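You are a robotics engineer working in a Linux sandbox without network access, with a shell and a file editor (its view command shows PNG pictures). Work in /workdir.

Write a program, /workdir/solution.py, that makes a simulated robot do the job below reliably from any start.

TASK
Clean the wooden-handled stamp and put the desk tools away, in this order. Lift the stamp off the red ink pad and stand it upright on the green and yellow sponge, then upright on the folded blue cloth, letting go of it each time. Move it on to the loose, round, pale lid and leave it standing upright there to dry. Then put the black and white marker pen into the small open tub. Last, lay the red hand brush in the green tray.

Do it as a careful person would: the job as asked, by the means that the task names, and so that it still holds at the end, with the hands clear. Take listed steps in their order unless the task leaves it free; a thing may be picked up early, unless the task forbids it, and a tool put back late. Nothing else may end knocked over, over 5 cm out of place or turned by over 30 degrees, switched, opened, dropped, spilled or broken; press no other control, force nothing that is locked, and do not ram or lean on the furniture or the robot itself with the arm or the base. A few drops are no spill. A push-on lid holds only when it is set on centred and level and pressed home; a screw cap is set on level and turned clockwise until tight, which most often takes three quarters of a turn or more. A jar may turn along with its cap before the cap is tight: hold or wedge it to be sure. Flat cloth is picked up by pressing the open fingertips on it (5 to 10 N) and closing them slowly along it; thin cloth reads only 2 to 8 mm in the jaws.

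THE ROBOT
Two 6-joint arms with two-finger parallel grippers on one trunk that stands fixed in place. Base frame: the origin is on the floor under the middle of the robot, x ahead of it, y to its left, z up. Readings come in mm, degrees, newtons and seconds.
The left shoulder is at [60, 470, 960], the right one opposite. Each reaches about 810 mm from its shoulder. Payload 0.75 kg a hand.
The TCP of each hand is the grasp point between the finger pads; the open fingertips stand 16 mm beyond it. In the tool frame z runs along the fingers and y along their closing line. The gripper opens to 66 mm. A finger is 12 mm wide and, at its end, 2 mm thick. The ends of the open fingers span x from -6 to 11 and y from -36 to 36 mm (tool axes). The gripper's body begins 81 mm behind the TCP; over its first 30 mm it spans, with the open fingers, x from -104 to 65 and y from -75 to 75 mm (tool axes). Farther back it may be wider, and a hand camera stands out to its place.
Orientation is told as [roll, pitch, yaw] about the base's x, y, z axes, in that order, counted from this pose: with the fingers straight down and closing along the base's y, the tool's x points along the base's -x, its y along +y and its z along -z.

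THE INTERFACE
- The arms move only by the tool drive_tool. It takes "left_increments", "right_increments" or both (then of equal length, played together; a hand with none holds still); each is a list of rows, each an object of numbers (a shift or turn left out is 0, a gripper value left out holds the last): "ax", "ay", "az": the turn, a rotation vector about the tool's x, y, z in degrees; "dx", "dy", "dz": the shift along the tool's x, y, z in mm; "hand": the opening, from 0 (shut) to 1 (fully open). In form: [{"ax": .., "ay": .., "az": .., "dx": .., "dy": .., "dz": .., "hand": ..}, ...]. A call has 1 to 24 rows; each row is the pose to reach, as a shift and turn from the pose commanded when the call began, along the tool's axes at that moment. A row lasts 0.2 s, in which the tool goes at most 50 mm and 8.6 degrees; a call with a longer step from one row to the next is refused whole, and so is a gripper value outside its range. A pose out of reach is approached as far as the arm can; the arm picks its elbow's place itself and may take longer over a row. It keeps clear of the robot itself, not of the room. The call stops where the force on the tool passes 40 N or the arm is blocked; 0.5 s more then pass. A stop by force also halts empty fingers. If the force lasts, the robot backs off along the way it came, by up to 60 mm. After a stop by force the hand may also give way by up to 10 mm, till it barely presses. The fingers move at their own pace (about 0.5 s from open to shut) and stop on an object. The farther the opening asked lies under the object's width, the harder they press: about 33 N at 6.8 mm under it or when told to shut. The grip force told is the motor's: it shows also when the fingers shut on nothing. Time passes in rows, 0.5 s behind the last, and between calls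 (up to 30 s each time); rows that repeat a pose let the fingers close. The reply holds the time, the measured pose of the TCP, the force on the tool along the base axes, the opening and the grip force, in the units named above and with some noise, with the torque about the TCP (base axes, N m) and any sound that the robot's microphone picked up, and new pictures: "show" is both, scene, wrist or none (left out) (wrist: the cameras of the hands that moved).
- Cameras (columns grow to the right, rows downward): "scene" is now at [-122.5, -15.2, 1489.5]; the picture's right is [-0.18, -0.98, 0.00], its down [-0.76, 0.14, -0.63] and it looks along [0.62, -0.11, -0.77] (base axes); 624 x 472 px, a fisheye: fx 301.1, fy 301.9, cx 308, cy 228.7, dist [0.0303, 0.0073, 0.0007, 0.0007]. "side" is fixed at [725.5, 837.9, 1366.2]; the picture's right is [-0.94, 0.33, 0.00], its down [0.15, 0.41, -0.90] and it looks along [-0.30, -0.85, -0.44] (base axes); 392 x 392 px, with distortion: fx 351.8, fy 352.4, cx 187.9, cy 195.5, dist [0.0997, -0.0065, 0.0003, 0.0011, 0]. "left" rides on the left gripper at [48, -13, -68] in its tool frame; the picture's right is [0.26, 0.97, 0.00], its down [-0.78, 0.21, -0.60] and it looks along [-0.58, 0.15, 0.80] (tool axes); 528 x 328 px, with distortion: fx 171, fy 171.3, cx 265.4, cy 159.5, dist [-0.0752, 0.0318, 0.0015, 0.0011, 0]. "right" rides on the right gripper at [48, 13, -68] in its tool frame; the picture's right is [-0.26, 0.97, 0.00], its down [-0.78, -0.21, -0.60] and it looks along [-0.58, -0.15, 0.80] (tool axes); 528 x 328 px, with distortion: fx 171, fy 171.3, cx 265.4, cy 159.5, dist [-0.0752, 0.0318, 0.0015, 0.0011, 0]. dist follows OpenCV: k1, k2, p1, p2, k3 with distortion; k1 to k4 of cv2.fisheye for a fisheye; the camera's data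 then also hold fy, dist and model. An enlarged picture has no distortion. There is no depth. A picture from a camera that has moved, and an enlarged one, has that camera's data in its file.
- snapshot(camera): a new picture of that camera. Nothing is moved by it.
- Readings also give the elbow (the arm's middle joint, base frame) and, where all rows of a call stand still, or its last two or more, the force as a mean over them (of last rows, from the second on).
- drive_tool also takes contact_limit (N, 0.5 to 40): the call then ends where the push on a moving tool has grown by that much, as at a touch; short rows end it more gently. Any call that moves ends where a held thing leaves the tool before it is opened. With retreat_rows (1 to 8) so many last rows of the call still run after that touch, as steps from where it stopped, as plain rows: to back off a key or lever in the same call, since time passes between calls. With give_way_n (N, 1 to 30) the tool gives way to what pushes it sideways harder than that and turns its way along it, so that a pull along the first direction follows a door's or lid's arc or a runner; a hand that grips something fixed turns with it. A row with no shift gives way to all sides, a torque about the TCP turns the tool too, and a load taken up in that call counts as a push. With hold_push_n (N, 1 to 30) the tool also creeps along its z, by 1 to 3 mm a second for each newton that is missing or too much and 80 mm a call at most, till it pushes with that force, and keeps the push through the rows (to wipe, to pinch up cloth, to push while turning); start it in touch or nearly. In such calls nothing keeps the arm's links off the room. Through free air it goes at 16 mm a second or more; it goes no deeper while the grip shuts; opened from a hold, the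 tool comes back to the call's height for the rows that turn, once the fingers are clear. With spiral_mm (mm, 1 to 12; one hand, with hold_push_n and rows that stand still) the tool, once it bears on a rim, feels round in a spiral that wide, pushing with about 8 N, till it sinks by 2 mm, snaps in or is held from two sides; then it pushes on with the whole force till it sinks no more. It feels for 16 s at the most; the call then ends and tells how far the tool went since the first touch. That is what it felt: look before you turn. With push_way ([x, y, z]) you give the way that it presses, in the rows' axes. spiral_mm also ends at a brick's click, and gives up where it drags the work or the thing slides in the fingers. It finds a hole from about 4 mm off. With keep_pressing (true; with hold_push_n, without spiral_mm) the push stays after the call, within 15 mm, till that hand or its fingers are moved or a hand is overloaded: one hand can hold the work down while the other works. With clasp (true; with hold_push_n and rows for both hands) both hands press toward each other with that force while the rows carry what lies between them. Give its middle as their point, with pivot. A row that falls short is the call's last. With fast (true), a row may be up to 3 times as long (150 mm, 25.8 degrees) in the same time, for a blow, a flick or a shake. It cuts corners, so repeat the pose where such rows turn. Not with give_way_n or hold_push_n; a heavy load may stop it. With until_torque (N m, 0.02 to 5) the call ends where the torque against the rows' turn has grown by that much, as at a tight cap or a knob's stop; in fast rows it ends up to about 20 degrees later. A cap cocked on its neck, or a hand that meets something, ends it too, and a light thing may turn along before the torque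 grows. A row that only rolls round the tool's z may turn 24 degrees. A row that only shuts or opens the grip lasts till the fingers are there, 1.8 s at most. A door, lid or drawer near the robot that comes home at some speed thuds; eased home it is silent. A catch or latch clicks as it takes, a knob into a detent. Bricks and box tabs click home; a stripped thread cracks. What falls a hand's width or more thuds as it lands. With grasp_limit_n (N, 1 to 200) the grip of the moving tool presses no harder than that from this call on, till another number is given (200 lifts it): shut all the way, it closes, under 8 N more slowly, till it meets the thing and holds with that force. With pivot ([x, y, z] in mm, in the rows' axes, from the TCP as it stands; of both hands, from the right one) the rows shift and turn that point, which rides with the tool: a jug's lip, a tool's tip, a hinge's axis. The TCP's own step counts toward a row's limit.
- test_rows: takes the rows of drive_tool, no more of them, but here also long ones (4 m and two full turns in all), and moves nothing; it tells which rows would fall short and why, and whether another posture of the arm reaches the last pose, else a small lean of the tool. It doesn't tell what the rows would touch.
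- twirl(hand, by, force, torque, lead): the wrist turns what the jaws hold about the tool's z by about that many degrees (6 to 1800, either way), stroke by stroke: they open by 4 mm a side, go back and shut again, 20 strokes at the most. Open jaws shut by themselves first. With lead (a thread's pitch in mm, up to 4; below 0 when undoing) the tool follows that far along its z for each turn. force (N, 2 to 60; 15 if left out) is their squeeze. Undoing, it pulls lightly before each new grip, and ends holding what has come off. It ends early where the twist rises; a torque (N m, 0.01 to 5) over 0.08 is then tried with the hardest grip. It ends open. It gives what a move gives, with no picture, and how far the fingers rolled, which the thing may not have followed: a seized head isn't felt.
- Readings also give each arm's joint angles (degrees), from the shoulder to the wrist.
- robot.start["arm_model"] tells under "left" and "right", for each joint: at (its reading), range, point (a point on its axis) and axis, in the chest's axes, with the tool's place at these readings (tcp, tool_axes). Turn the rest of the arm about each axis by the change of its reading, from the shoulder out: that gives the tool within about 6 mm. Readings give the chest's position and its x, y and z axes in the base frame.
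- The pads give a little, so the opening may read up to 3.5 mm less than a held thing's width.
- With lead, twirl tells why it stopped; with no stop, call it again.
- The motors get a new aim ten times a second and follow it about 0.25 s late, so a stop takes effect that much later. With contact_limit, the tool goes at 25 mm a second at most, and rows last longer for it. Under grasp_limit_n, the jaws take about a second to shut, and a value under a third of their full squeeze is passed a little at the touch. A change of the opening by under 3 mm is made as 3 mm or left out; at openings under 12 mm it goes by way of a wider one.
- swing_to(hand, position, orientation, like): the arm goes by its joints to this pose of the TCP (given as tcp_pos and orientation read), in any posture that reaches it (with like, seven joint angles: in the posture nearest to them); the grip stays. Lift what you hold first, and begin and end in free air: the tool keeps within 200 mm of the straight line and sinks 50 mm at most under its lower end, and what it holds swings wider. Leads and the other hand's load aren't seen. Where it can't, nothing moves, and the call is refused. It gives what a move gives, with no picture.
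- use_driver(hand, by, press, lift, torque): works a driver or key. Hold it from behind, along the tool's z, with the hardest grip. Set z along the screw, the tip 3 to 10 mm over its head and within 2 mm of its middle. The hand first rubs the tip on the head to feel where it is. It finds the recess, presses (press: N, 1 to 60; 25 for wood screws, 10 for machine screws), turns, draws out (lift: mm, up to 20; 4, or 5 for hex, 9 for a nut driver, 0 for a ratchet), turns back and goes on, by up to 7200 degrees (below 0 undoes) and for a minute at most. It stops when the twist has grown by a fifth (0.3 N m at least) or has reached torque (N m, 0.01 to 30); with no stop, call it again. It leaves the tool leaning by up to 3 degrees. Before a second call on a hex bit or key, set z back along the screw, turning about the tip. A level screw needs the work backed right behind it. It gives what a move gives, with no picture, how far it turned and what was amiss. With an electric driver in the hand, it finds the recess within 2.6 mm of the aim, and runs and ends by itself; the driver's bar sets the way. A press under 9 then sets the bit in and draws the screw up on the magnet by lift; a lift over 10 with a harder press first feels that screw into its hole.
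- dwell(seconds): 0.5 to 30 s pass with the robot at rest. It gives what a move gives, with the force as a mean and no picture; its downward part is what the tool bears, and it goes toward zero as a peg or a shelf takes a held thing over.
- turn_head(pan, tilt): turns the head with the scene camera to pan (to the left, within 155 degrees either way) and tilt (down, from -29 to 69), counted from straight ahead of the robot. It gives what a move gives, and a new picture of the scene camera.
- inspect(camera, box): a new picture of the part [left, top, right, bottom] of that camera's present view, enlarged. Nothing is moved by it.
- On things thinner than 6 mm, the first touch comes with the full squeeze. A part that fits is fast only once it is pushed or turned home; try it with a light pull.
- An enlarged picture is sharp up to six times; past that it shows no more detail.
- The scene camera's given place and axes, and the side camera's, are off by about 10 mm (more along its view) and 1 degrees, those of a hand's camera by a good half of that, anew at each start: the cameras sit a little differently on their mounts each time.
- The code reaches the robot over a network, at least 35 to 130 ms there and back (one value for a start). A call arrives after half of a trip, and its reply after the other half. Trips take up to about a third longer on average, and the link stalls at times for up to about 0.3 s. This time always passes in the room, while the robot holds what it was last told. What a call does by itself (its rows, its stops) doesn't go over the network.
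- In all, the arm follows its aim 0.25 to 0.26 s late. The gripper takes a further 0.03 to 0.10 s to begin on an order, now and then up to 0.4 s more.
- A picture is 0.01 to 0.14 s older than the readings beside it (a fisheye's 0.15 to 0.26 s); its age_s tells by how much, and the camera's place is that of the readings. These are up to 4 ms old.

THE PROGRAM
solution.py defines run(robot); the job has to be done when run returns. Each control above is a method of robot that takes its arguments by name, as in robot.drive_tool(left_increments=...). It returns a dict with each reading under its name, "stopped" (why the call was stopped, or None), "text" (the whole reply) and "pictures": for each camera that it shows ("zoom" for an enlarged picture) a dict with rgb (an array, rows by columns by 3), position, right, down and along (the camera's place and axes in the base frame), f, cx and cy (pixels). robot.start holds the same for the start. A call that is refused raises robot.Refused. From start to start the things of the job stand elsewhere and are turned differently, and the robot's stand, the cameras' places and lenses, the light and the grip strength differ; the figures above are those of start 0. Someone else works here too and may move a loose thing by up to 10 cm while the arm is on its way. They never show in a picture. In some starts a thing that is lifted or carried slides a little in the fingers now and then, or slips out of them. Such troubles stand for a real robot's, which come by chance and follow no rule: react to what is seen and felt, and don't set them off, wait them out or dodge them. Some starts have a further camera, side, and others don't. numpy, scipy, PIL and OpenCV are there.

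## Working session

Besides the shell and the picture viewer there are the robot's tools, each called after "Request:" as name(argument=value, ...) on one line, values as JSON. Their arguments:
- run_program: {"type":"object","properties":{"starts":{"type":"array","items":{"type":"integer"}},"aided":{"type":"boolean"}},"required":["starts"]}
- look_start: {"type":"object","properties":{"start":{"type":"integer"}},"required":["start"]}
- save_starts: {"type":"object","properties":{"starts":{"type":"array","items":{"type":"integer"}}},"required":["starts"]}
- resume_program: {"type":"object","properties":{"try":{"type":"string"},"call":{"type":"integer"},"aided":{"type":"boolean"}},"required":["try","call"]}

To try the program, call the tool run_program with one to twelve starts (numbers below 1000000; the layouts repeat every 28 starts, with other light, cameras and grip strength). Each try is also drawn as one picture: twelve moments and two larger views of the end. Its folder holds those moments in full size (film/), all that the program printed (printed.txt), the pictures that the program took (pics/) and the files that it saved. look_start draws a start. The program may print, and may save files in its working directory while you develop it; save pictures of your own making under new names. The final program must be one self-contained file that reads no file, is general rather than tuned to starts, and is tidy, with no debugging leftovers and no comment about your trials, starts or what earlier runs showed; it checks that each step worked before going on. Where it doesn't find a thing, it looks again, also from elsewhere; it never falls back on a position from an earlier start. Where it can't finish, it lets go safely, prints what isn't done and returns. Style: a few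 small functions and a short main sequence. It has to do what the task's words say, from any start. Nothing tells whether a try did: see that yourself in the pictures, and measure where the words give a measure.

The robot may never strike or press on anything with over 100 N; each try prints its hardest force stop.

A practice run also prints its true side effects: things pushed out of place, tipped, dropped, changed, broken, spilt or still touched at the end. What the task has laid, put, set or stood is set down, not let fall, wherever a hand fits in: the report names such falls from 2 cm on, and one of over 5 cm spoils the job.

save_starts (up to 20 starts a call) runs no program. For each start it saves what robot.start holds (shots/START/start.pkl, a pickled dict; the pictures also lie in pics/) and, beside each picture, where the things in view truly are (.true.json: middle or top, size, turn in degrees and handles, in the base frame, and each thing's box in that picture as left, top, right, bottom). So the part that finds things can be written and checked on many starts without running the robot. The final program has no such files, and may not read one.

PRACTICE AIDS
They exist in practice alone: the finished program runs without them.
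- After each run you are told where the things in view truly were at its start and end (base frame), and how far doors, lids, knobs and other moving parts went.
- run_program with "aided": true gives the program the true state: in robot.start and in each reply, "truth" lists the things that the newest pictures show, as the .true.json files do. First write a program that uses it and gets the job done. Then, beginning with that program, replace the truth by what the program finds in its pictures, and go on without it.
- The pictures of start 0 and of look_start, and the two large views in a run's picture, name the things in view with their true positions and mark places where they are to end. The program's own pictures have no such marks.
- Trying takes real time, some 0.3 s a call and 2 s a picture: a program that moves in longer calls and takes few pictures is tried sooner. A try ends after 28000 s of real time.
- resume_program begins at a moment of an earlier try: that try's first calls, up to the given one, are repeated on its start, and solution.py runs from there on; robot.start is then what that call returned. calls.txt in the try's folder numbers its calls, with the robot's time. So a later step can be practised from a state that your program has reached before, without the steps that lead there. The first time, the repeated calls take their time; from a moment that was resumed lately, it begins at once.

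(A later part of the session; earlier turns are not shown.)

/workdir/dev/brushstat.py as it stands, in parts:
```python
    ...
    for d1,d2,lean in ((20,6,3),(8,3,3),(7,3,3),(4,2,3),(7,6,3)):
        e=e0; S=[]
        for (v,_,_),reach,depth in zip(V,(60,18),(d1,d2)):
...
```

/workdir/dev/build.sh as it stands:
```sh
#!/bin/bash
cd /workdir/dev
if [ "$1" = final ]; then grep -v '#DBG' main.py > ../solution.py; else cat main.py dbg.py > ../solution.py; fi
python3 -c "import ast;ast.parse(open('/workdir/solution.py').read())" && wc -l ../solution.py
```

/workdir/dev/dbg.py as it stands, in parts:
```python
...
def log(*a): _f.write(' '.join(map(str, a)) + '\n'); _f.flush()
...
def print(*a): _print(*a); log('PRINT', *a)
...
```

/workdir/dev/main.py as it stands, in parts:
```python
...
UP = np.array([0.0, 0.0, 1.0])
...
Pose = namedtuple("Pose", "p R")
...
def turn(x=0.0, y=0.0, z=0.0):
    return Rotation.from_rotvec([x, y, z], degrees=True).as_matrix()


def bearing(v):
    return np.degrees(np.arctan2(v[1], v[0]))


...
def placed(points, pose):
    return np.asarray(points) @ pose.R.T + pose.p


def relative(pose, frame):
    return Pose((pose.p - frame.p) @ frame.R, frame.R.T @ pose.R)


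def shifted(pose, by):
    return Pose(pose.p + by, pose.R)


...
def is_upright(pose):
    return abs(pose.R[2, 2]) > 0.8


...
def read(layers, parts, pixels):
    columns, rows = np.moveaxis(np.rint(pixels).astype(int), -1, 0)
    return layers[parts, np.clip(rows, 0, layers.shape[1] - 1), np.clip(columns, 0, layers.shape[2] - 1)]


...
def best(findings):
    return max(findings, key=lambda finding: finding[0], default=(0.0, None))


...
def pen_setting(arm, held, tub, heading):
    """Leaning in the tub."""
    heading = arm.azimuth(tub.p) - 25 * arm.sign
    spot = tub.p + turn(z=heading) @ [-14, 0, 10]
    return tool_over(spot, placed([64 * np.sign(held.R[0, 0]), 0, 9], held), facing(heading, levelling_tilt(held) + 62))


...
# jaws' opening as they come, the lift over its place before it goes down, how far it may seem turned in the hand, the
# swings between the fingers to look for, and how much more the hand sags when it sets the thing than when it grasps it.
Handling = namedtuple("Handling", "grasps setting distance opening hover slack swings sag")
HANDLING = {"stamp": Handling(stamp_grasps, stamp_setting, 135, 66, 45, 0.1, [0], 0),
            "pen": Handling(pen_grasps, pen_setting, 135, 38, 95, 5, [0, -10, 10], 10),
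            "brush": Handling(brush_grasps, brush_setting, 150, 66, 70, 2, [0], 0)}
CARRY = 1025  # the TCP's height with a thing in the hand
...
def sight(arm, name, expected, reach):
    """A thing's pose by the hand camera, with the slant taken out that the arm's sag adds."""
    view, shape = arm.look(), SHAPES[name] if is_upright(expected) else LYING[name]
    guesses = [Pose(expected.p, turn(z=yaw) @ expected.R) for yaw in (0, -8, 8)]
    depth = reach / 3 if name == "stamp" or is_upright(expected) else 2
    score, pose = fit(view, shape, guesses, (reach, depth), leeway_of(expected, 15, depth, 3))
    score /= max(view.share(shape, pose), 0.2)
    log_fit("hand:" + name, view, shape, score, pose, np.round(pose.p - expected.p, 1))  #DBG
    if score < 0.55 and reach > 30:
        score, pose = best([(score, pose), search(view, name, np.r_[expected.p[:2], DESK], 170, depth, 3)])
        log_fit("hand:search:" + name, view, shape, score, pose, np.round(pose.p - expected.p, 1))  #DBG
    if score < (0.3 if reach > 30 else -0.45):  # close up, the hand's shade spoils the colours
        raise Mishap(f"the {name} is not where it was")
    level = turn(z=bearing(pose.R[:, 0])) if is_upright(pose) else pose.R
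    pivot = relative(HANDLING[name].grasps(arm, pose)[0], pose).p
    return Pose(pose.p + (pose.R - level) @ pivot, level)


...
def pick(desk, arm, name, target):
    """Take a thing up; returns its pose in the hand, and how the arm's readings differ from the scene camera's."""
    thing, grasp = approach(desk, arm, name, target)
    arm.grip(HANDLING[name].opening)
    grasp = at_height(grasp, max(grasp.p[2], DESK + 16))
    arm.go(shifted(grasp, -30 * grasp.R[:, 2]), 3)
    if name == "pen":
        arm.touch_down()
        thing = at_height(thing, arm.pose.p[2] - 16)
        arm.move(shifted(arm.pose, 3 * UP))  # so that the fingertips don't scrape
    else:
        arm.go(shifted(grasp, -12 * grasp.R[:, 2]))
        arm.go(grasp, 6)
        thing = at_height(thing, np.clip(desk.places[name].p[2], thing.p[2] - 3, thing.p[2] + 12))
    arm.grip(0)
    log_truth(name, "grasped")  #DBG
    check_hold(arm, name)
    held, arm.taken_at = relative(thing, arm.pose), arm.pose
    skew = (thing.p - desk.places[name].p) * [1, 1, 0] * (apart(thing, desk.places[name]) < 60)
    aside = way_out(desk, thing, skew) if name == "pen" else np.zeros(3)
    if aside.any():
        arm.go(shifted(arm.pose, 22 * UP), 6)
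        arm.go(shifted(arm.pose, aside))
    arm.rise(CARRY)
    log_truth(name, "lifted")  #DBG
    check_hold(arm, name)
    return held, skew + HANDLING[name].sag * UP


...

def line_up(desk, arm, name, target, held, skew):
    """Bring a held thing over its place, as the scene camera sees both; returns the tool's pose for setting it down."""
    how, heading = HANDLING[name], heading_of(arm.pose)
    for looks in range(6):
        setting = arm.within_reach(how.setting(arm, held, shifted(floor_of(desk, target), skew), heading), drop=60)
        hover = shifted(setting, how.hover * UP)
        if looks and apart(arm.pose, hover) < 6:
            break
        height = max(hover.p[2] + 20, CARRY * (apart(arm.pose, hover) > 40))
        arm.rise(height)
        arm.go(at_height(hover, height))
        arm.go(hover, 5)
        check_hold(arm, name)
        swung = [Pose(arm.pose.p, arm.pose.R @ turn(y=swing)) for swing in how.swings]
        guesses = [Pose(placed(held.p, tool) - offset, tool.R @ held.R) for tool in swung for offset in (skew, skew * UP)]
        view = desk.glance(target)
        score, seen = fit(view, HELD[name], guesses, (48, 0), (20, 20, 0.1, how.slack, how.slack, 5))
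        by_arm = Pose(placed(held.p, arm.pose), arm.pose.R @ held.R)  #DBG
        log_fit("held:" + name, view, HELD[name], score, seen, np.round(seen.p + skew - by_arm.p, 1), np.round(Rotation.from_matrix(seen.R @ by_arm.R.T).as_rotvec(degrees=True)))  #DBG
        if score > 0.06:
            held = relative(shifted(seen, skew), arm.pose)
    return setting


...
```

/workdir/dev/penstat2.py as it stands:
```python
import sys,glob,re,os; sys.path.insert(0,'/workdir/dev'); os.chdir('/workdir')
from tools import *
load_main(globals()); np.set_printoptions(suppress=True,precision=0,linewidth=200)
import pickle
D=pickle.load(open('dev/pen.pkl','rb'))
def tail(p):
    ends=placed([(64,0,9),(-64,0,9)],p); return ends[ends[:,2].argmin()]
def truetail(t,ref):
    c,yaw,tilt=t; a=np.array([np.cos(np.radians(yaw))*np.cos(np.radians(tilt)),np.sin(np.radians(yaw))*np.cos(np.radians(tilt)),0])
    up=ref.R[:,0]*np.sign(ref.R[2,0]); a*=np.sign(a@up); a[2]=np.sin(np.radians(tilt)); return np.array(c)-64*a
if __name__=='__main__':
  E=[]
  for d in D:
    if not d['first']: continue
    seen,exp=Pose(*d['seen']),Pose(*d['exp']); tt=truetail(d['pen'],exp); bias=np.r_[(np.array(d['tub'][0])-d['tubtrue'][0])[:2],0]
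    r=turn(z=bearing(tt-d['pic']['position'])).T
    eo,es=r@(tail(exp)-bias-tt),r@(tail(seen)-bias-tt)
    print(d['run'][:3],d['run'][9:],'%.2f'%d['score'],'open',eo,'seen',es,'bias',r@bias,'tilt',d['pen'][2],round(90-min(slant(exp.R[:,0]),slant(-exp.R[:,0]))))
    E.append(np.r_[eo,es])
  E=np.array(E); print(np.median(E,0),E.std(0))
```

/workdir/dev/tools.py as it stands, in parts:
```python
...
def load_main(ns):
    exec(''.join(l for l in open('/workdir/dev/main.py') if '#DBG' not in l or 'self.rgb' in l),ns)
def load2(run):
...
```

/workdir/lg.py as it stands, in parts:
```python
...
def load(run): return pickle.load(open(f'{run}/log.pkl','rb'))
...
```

```bash
cd /workdir && sed -i 's/for d1,d2,lean in .*/for d1,d2,lean,z0 in ((20,6,3,0),(0.1,0.1,3,0),(0.1,0.1,3,-7),(1,1,3,-7),(1,1,3,0),(2,1,3,0)):/; s/e=e0; S=\[\]/e=shifted(e0,z0*UP); S=[]/' dev/brushstat.py && python3 dev/brushstat.py 018 019 020 021 022 033; grep -h 'tips\|hand:pen' runs/033_start204/dbg.txt | cut -c1-110 | tail -8
```

```text
48
mean
 [[13. -1. -8. 91. 79.]
 [11. -1. -0. 86. 73.]
 [12. -1. -5. 91. 79.]
 [12. -1. -6. 91. 80.]
 [11. -1. -2. 86. 77.]
 [11. -1. -3. 87. 81.]]
sd
 [[13.  3.  4.  9. 17.]
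 [15.  3.  2. 15. 19.]
 [12.  3.  2.  9. 16.]
 [12.  3.  2.  9. 16.]
 [15.  3.  2. 14. 18.]
 [13.  3.  2. 14. 18.]]
min
 [[-29. -10. -26.  55.  25.]
 [-30. -10.  -6.  47.  32.]
 [-34. -10. -10.  54.  35.]
 [-35. -10. -14.  54.  32.]
 [-45. -10.  -7.  48.  36.]
 [-30. -10. -11.  51.  37.]]
max
 [[ 46.   4.  -0.  99.  98.]
 [ 46.   6.   5.  99.  98.]
 [ 41.   5.  -2.  99.  98.]
 [ 34.   5.  -1. 100.  98.]
 [ 43.   5.   3.  99.  98.]
 [ 41.   5.   1.  99.  99.]]
018_start2 [[38, 2, -11], [17, -5, 1], [19, -3, -4], [21, -3, -5], [12, -4, 1], [15, -4, -1]]
018_start9 [[35, -8, -5], [15, -8, -2], [34, -8, -5], [34, -8, -5], [34, -8, -2], [15, -8, -4]]
021_start35 [[-29, 3, -6], [-30, 5, 0], [-34, 4, -3], [-35, 4, -3], [-45, 3, -2], [-30, 4, -1]]
022_start44 [[32, -7, -9], [19, -8, 0], [19, -7, -5], [23, -7, -6], [20, -8, -1], [27, -9, -2]]
033_start204 [[46, -10, -26], [33, -8, 5], [13, -9, -10], [15, -9, -11], [35, -8, 3], [33, -8, 1]]
   fit#76 tips 0.50 ([576, 229, 1044], 134) [-8.7  3.6 11.7] 
   fit#78 tips 0.46 ([624, 177, 973], 135) [-9.2  3.5 10.8] 
   fit#107 tips 0.21 ([383, -149, 991], -87) [ 6.3 -1.3 -3.1] 
   fit#107 hand:pen 0.84 ([386, -119, 848], 90) [  4.9  -4.4 -11.5] ([381.0, -114.0, 869.0], 92.0, 0)
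   fit#110 tips 0.31 ([385, -68, 917], -90) [ 7.2 -1.6 -4.4] 
   fit#110 hand:pen 0.71 ([382, -110, 849], 89) [-4.3  8.5 -0.1] ([381.0, -114.0, 869.0], 92.0, 0)
   fit#142 tips 0.50 ([367, -469, 1051], -97) [ 5.  -1.1 -2. ] 
   fit#144 tips 0.24 ([381, -357, 959], -102) [ 1.  -5.4  8.5] 
```

```bash
cd /workdir && sed -i 's/for d1,d2,lean,z0 in .*/for d1,d2,lean,z0 in ((20,6,3,0),(2,2,3,0),(3,3,3,0),(3,3,4,0)):/' dev/brushstat.py && python3 dev/brushstat.py 018 019 020 021 022 033; cd dev; cat > penstat5.py <<'E'
from penstat2 import *
R=pickle.load(open('dev/pen3.pkl','rb'))
for dz in (0,4):
  for w in (3,4,5,7):
    E=[]
    for r in R:
        seen=Pose(*r['res']['free'][1]); e=shifted(Pose(*r['exp']),dz*UP)
        ray=seen.p-r['eye']; W=ray*[1,1,w]; p=tail(shifted(seen,ray*(W@(e.p-seen.p))/(W@ray)))
        E.append(turn(z=bearing(r['tt']-r['eye'])).T@(p-r['bias']-r['tt']))
    E=np.array(E); print('  ',dz,w,'mean',E.mean(0),'sd',np.round(E.std(0)*10),'min',E.min(0),'max',E.max(0),R[abs(E[:,0]).argmax()]['run'],np.sort(E[:,0])[[1,2,-3,-2]])
E
python3 penstat5.py
```

```text
48
mean
 [[13. -1. -8. 91. 79.]
 [12. -1. -4. 87. 80.]
 [12. -1. -6. 88. 81.]
 [13. -1. -6. 89. 80.]]
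sd
 [[13.  3.  4.  9. 17.]
 [12.  3.  3. 14. 16.]
 [13.  3.  3. 13. 15.]
 [12.  3.  3. 12. 15.]]
min
 [[-29. -10. -26.  55.  25.]
 [-29. -10. -16.  51.  37.]
 [-46. -10. -20.  53.  39.]
 [-43. -10. -20.  53.  36.]]
max
 [[46.  4. -0. 99. 98.]
 [36.  4.  0. 99. 98.]
 [38.  4. -0. 98. 97.]
 [33.  4.  0. 99. 97.]]
018_start2 [[38, 2, -11], [15, -4, -1], [18, -4, -2], [18, -4, -2]]
018_start9 [[35, -8, -5], [35, -8, -3], [34, -8, -4], [33, -8, -4]]
021_start35 [[-29, 3, -6], [-29, 4, -2], [-46, 4, -5], [-43, 4, -4]]
022_start44 [[32, -7, -9], [17, -7, -3], [19, -7, -6], [20, -7, -5]]
033_start204 [[46, -10, -26], [34, -9, 0], [38, -8, -4], [22, -9, -13]]
   0 3 mean [-1.  0.  0.] sd [45. 15. 39.] min [ -8.  -4. -15.] max [19.  4.  7.] 021_start35 [-8. -8.  6.  9.]
   0 4 mean [-0.  0. -0.] sd [46. 15. 39.] min [ -9.  -4. -13.] max [17.  5.  8.] 021_start35 [-8. -7.  9. 10.]
   0 5 mean [-0.  1. -0.] sd [48. 15. 39.] min [-11.  -4. -12.] max [15.  5. 10.] 021_start35 [-8. -8. 11. 11.]
   0 7 mean [ 0.  1. -0.] sd [54. 15. 42.] min [-13.  -4. -10.] max [14.  5. 12.] 020_start49 [-10.  -8.  12.  13.]
   4 3 mean [-4.  0.  3.] sd [46. 15. 39.] min [-12.  -4. -12.] max [16.  5.  9.] 021_start35 [-12. -11.   3.   5.]
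   4 4 mean [-4.  0.  3.] sd [46. 16. 38.] min [-13.  -4. -10.] max [13.  5. 11.] 021_start35 [-12. -11.   5.   6.]
   4 5 mean [-4.  0.  3.] sd [48. 16. 39.] min [-14.  -4.  -9.] max [11.  5. 13.] 033_start206 [-12. -11.   7.   7.]
   4 7 mean [-4.  0.  3.] sd [54. 16. 42.] min [-17.  -4.  -7.] max [ 9.  5. 15.] 033_start206 [-14. -13.   8.   8.]
```

```bash
cd /workdir && ls runs/023_start101 runs/023_start101/pics | head -40; cat runs/023_start101/printed.txt; sed -n 1,400p runs/023_start101/calls.txt | cut -c1-130 | awk 'NR>=62 && NR<=105'
```

```text
runs/023_start101:
calls.txt
film
film.png
pics
printed.txt
solution.py

runs/023_start101/pics:
000_left.json
000_left.png
000_right.json
000_right.png
000_scene.json
000_scene.png
000_side.json
000_side.png
001_zoom.json
001_zoom.png
002_zoom.json
002_zoom.png
003_scene.json
003_scene.png
007_zoom.json
007_zoom.png
008_zoom.json
008_zoom.png
009_zoom.json
009_zoom.png
010_zoom.json
010_zoom.png
012_zoom.json
012_zoom.png
016_zoom.json
016_zoom.png
018_zoom.json
018_zoom.png
031_zoom.json
031_zoom.png
037_zoom.json
The stamp is on the sponge.
stamp to cloth: the stamp is not in the hand
stamp to cloth: the arm did not get to its goal
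stamp to cloth: the arm did not get to its goal
stamp to cloth: the arm did not get to its goal
stamp to cloth: the arm did not get to its goal
stamp to cloth: the arm did not get to its goal
Not done: stamp to cloth, stamp to lid, pen to tub, brush to tray
62 81.3 s inspect
63 81.5 s inspect
64 81.6 s inspect
65 81.8 s inspect
66 84.4 s inspect
67 84.7 s inspect
68 90.6 s drive_tool
69 96.0 s drive_tool
70 98.2 s drive_tool
71 99.0 s drive_tool
72 99.8 s drive_tool
73 100.6 s drive_tool
74 101.8 s drive_tool
75 107.3 s drive_tool
76 110.3 s drive_tool
77 110.4 s inspect
78 110.6 s inspect
79 110.7 s inspect
80 110.8 s inspect
81 113.7 s inspect
82 113.9 s inspect
83 119.9 s drive_tool
84 125.3 s drive_tool
85 127.0 s drive_tool
86 127.8 s drive_tool
87 128.7 s drive_tool
88 129.5 s drive_tool
89 135.0 s drive_tool
90 137.6 s drive_tool
91 137.7 s inspect
92 137.9 s inspect
93 138.0 s inspect
94 138.1 s inspect
95 140.9 s inspect
96 141.1 s inspect
97 147.0 s drive_tool
98 152.4 s drive_tool
99 154.2 s drive_tool
100 155.0 s drive_tool
101 155.9 s drive_tool
102 156.7 s drive_tool
103 162.1 s drive_tool
104 164.9 s drive_tool
105 165.0 s inspect
```

View /workdir/runs/023_start101/film.png

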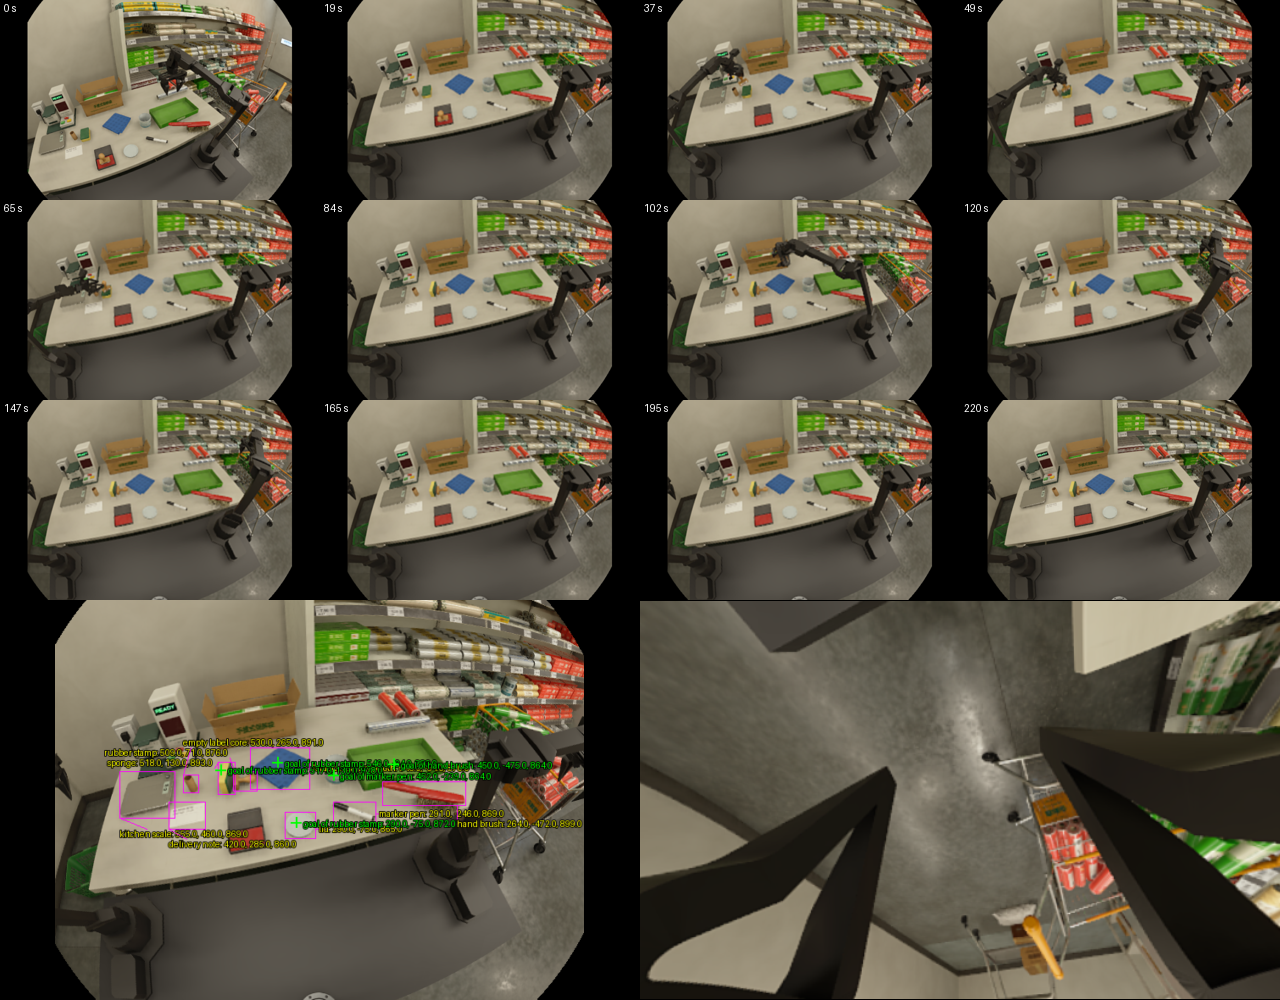

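```bash
cd /workdir && cp dev/main.py dev/main_v7.py && python3 - <<'E'
p='dev/main.py'; s=open(p).read()
def rep(a,b):
    global s
    assert s.count(a)==1,a
    s=s.replace(a,b)
rep('''swings between the fingers to look for, and how much more the hand sags when it sets the thing than when it grasps it.
Handling = namedtuple("Handling", "grasps setting distance opening hover slack swings sag")
HANDLING = {"stamp": Handling(stamp_grasps, stamp_setting, 135, 66, 45, 0.1, [0], 0),
            "pen": Handling(pen_grasps, pen_setting, 135, 38, 95, 5, [0, -10, 10], 10),
            "brush": Handling(brush_grasps, brush_setting, 150, 66, 70, 2, [0], 0)}''',
'''swings between the fingers to look for, and how far its height in the hand may be off.
Handling = namedtuple("Handling", "grasps setting distance opening hover slack swings play")
HANDLING = {"stamp": Handling(stamp_grasps, stamp_setting, 135, 66, 45, 0.1, [0], 0.1),
            "pen": Handling(pen_grasps, pen_setting, 135, 38, 95, 5, [0, -10, 10], 16),
            "brush": Handling(brush_grasps, brush_setting, 150, 66, 70, 2, [0], 0.1)}''')
rep("return held, skew + HANDLING[name].sag * UP","return held, skew")
rep("[-14, 0, 10]","[-16, 0, 16]")
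rep('''depth = reach / 3 if name == "stamp" or is_upright(expected) else 2''','''depth = 2 if name == "brush" else reach / 3  # the brush is too long for the picture to tell its distance''')
rep("for offset in (skew, skew * UP)]","for offset in (skew, 0)]")
rep("(48, 0), (20, 20, 0.1, how.slack, how.slack, 5))","(48, how.play), (20, 20, how.play, how.slack, how.slack, 5))")
rep('''            held = relative(shifted(seen, skew), arm.pose)
''','''            held = relative(shifted(reconcile(view, seen, guesses[0]), skew), arm.pose)
            log("   reconciled", np.round(placed(held.p, arm.pose) - by_arm.p, 1))  #DBG
''')
rep('''def line_up(''','''def reconcile(view, seen, expected):
    """Slide a pose along the line of sight to where it best agrees with the arm, which knows heights best."""
    ray = seen.p - view.eye
    weighted = ray * [1, 1, 4]
    return shifted(seen, ray * (weighted @ (expected.p - seen.p)) / (weighted @ ray))


def line_up(''')
open(p,'w').write(s)
E
dev/build.sh
```

```text
871 ../solution.py
```

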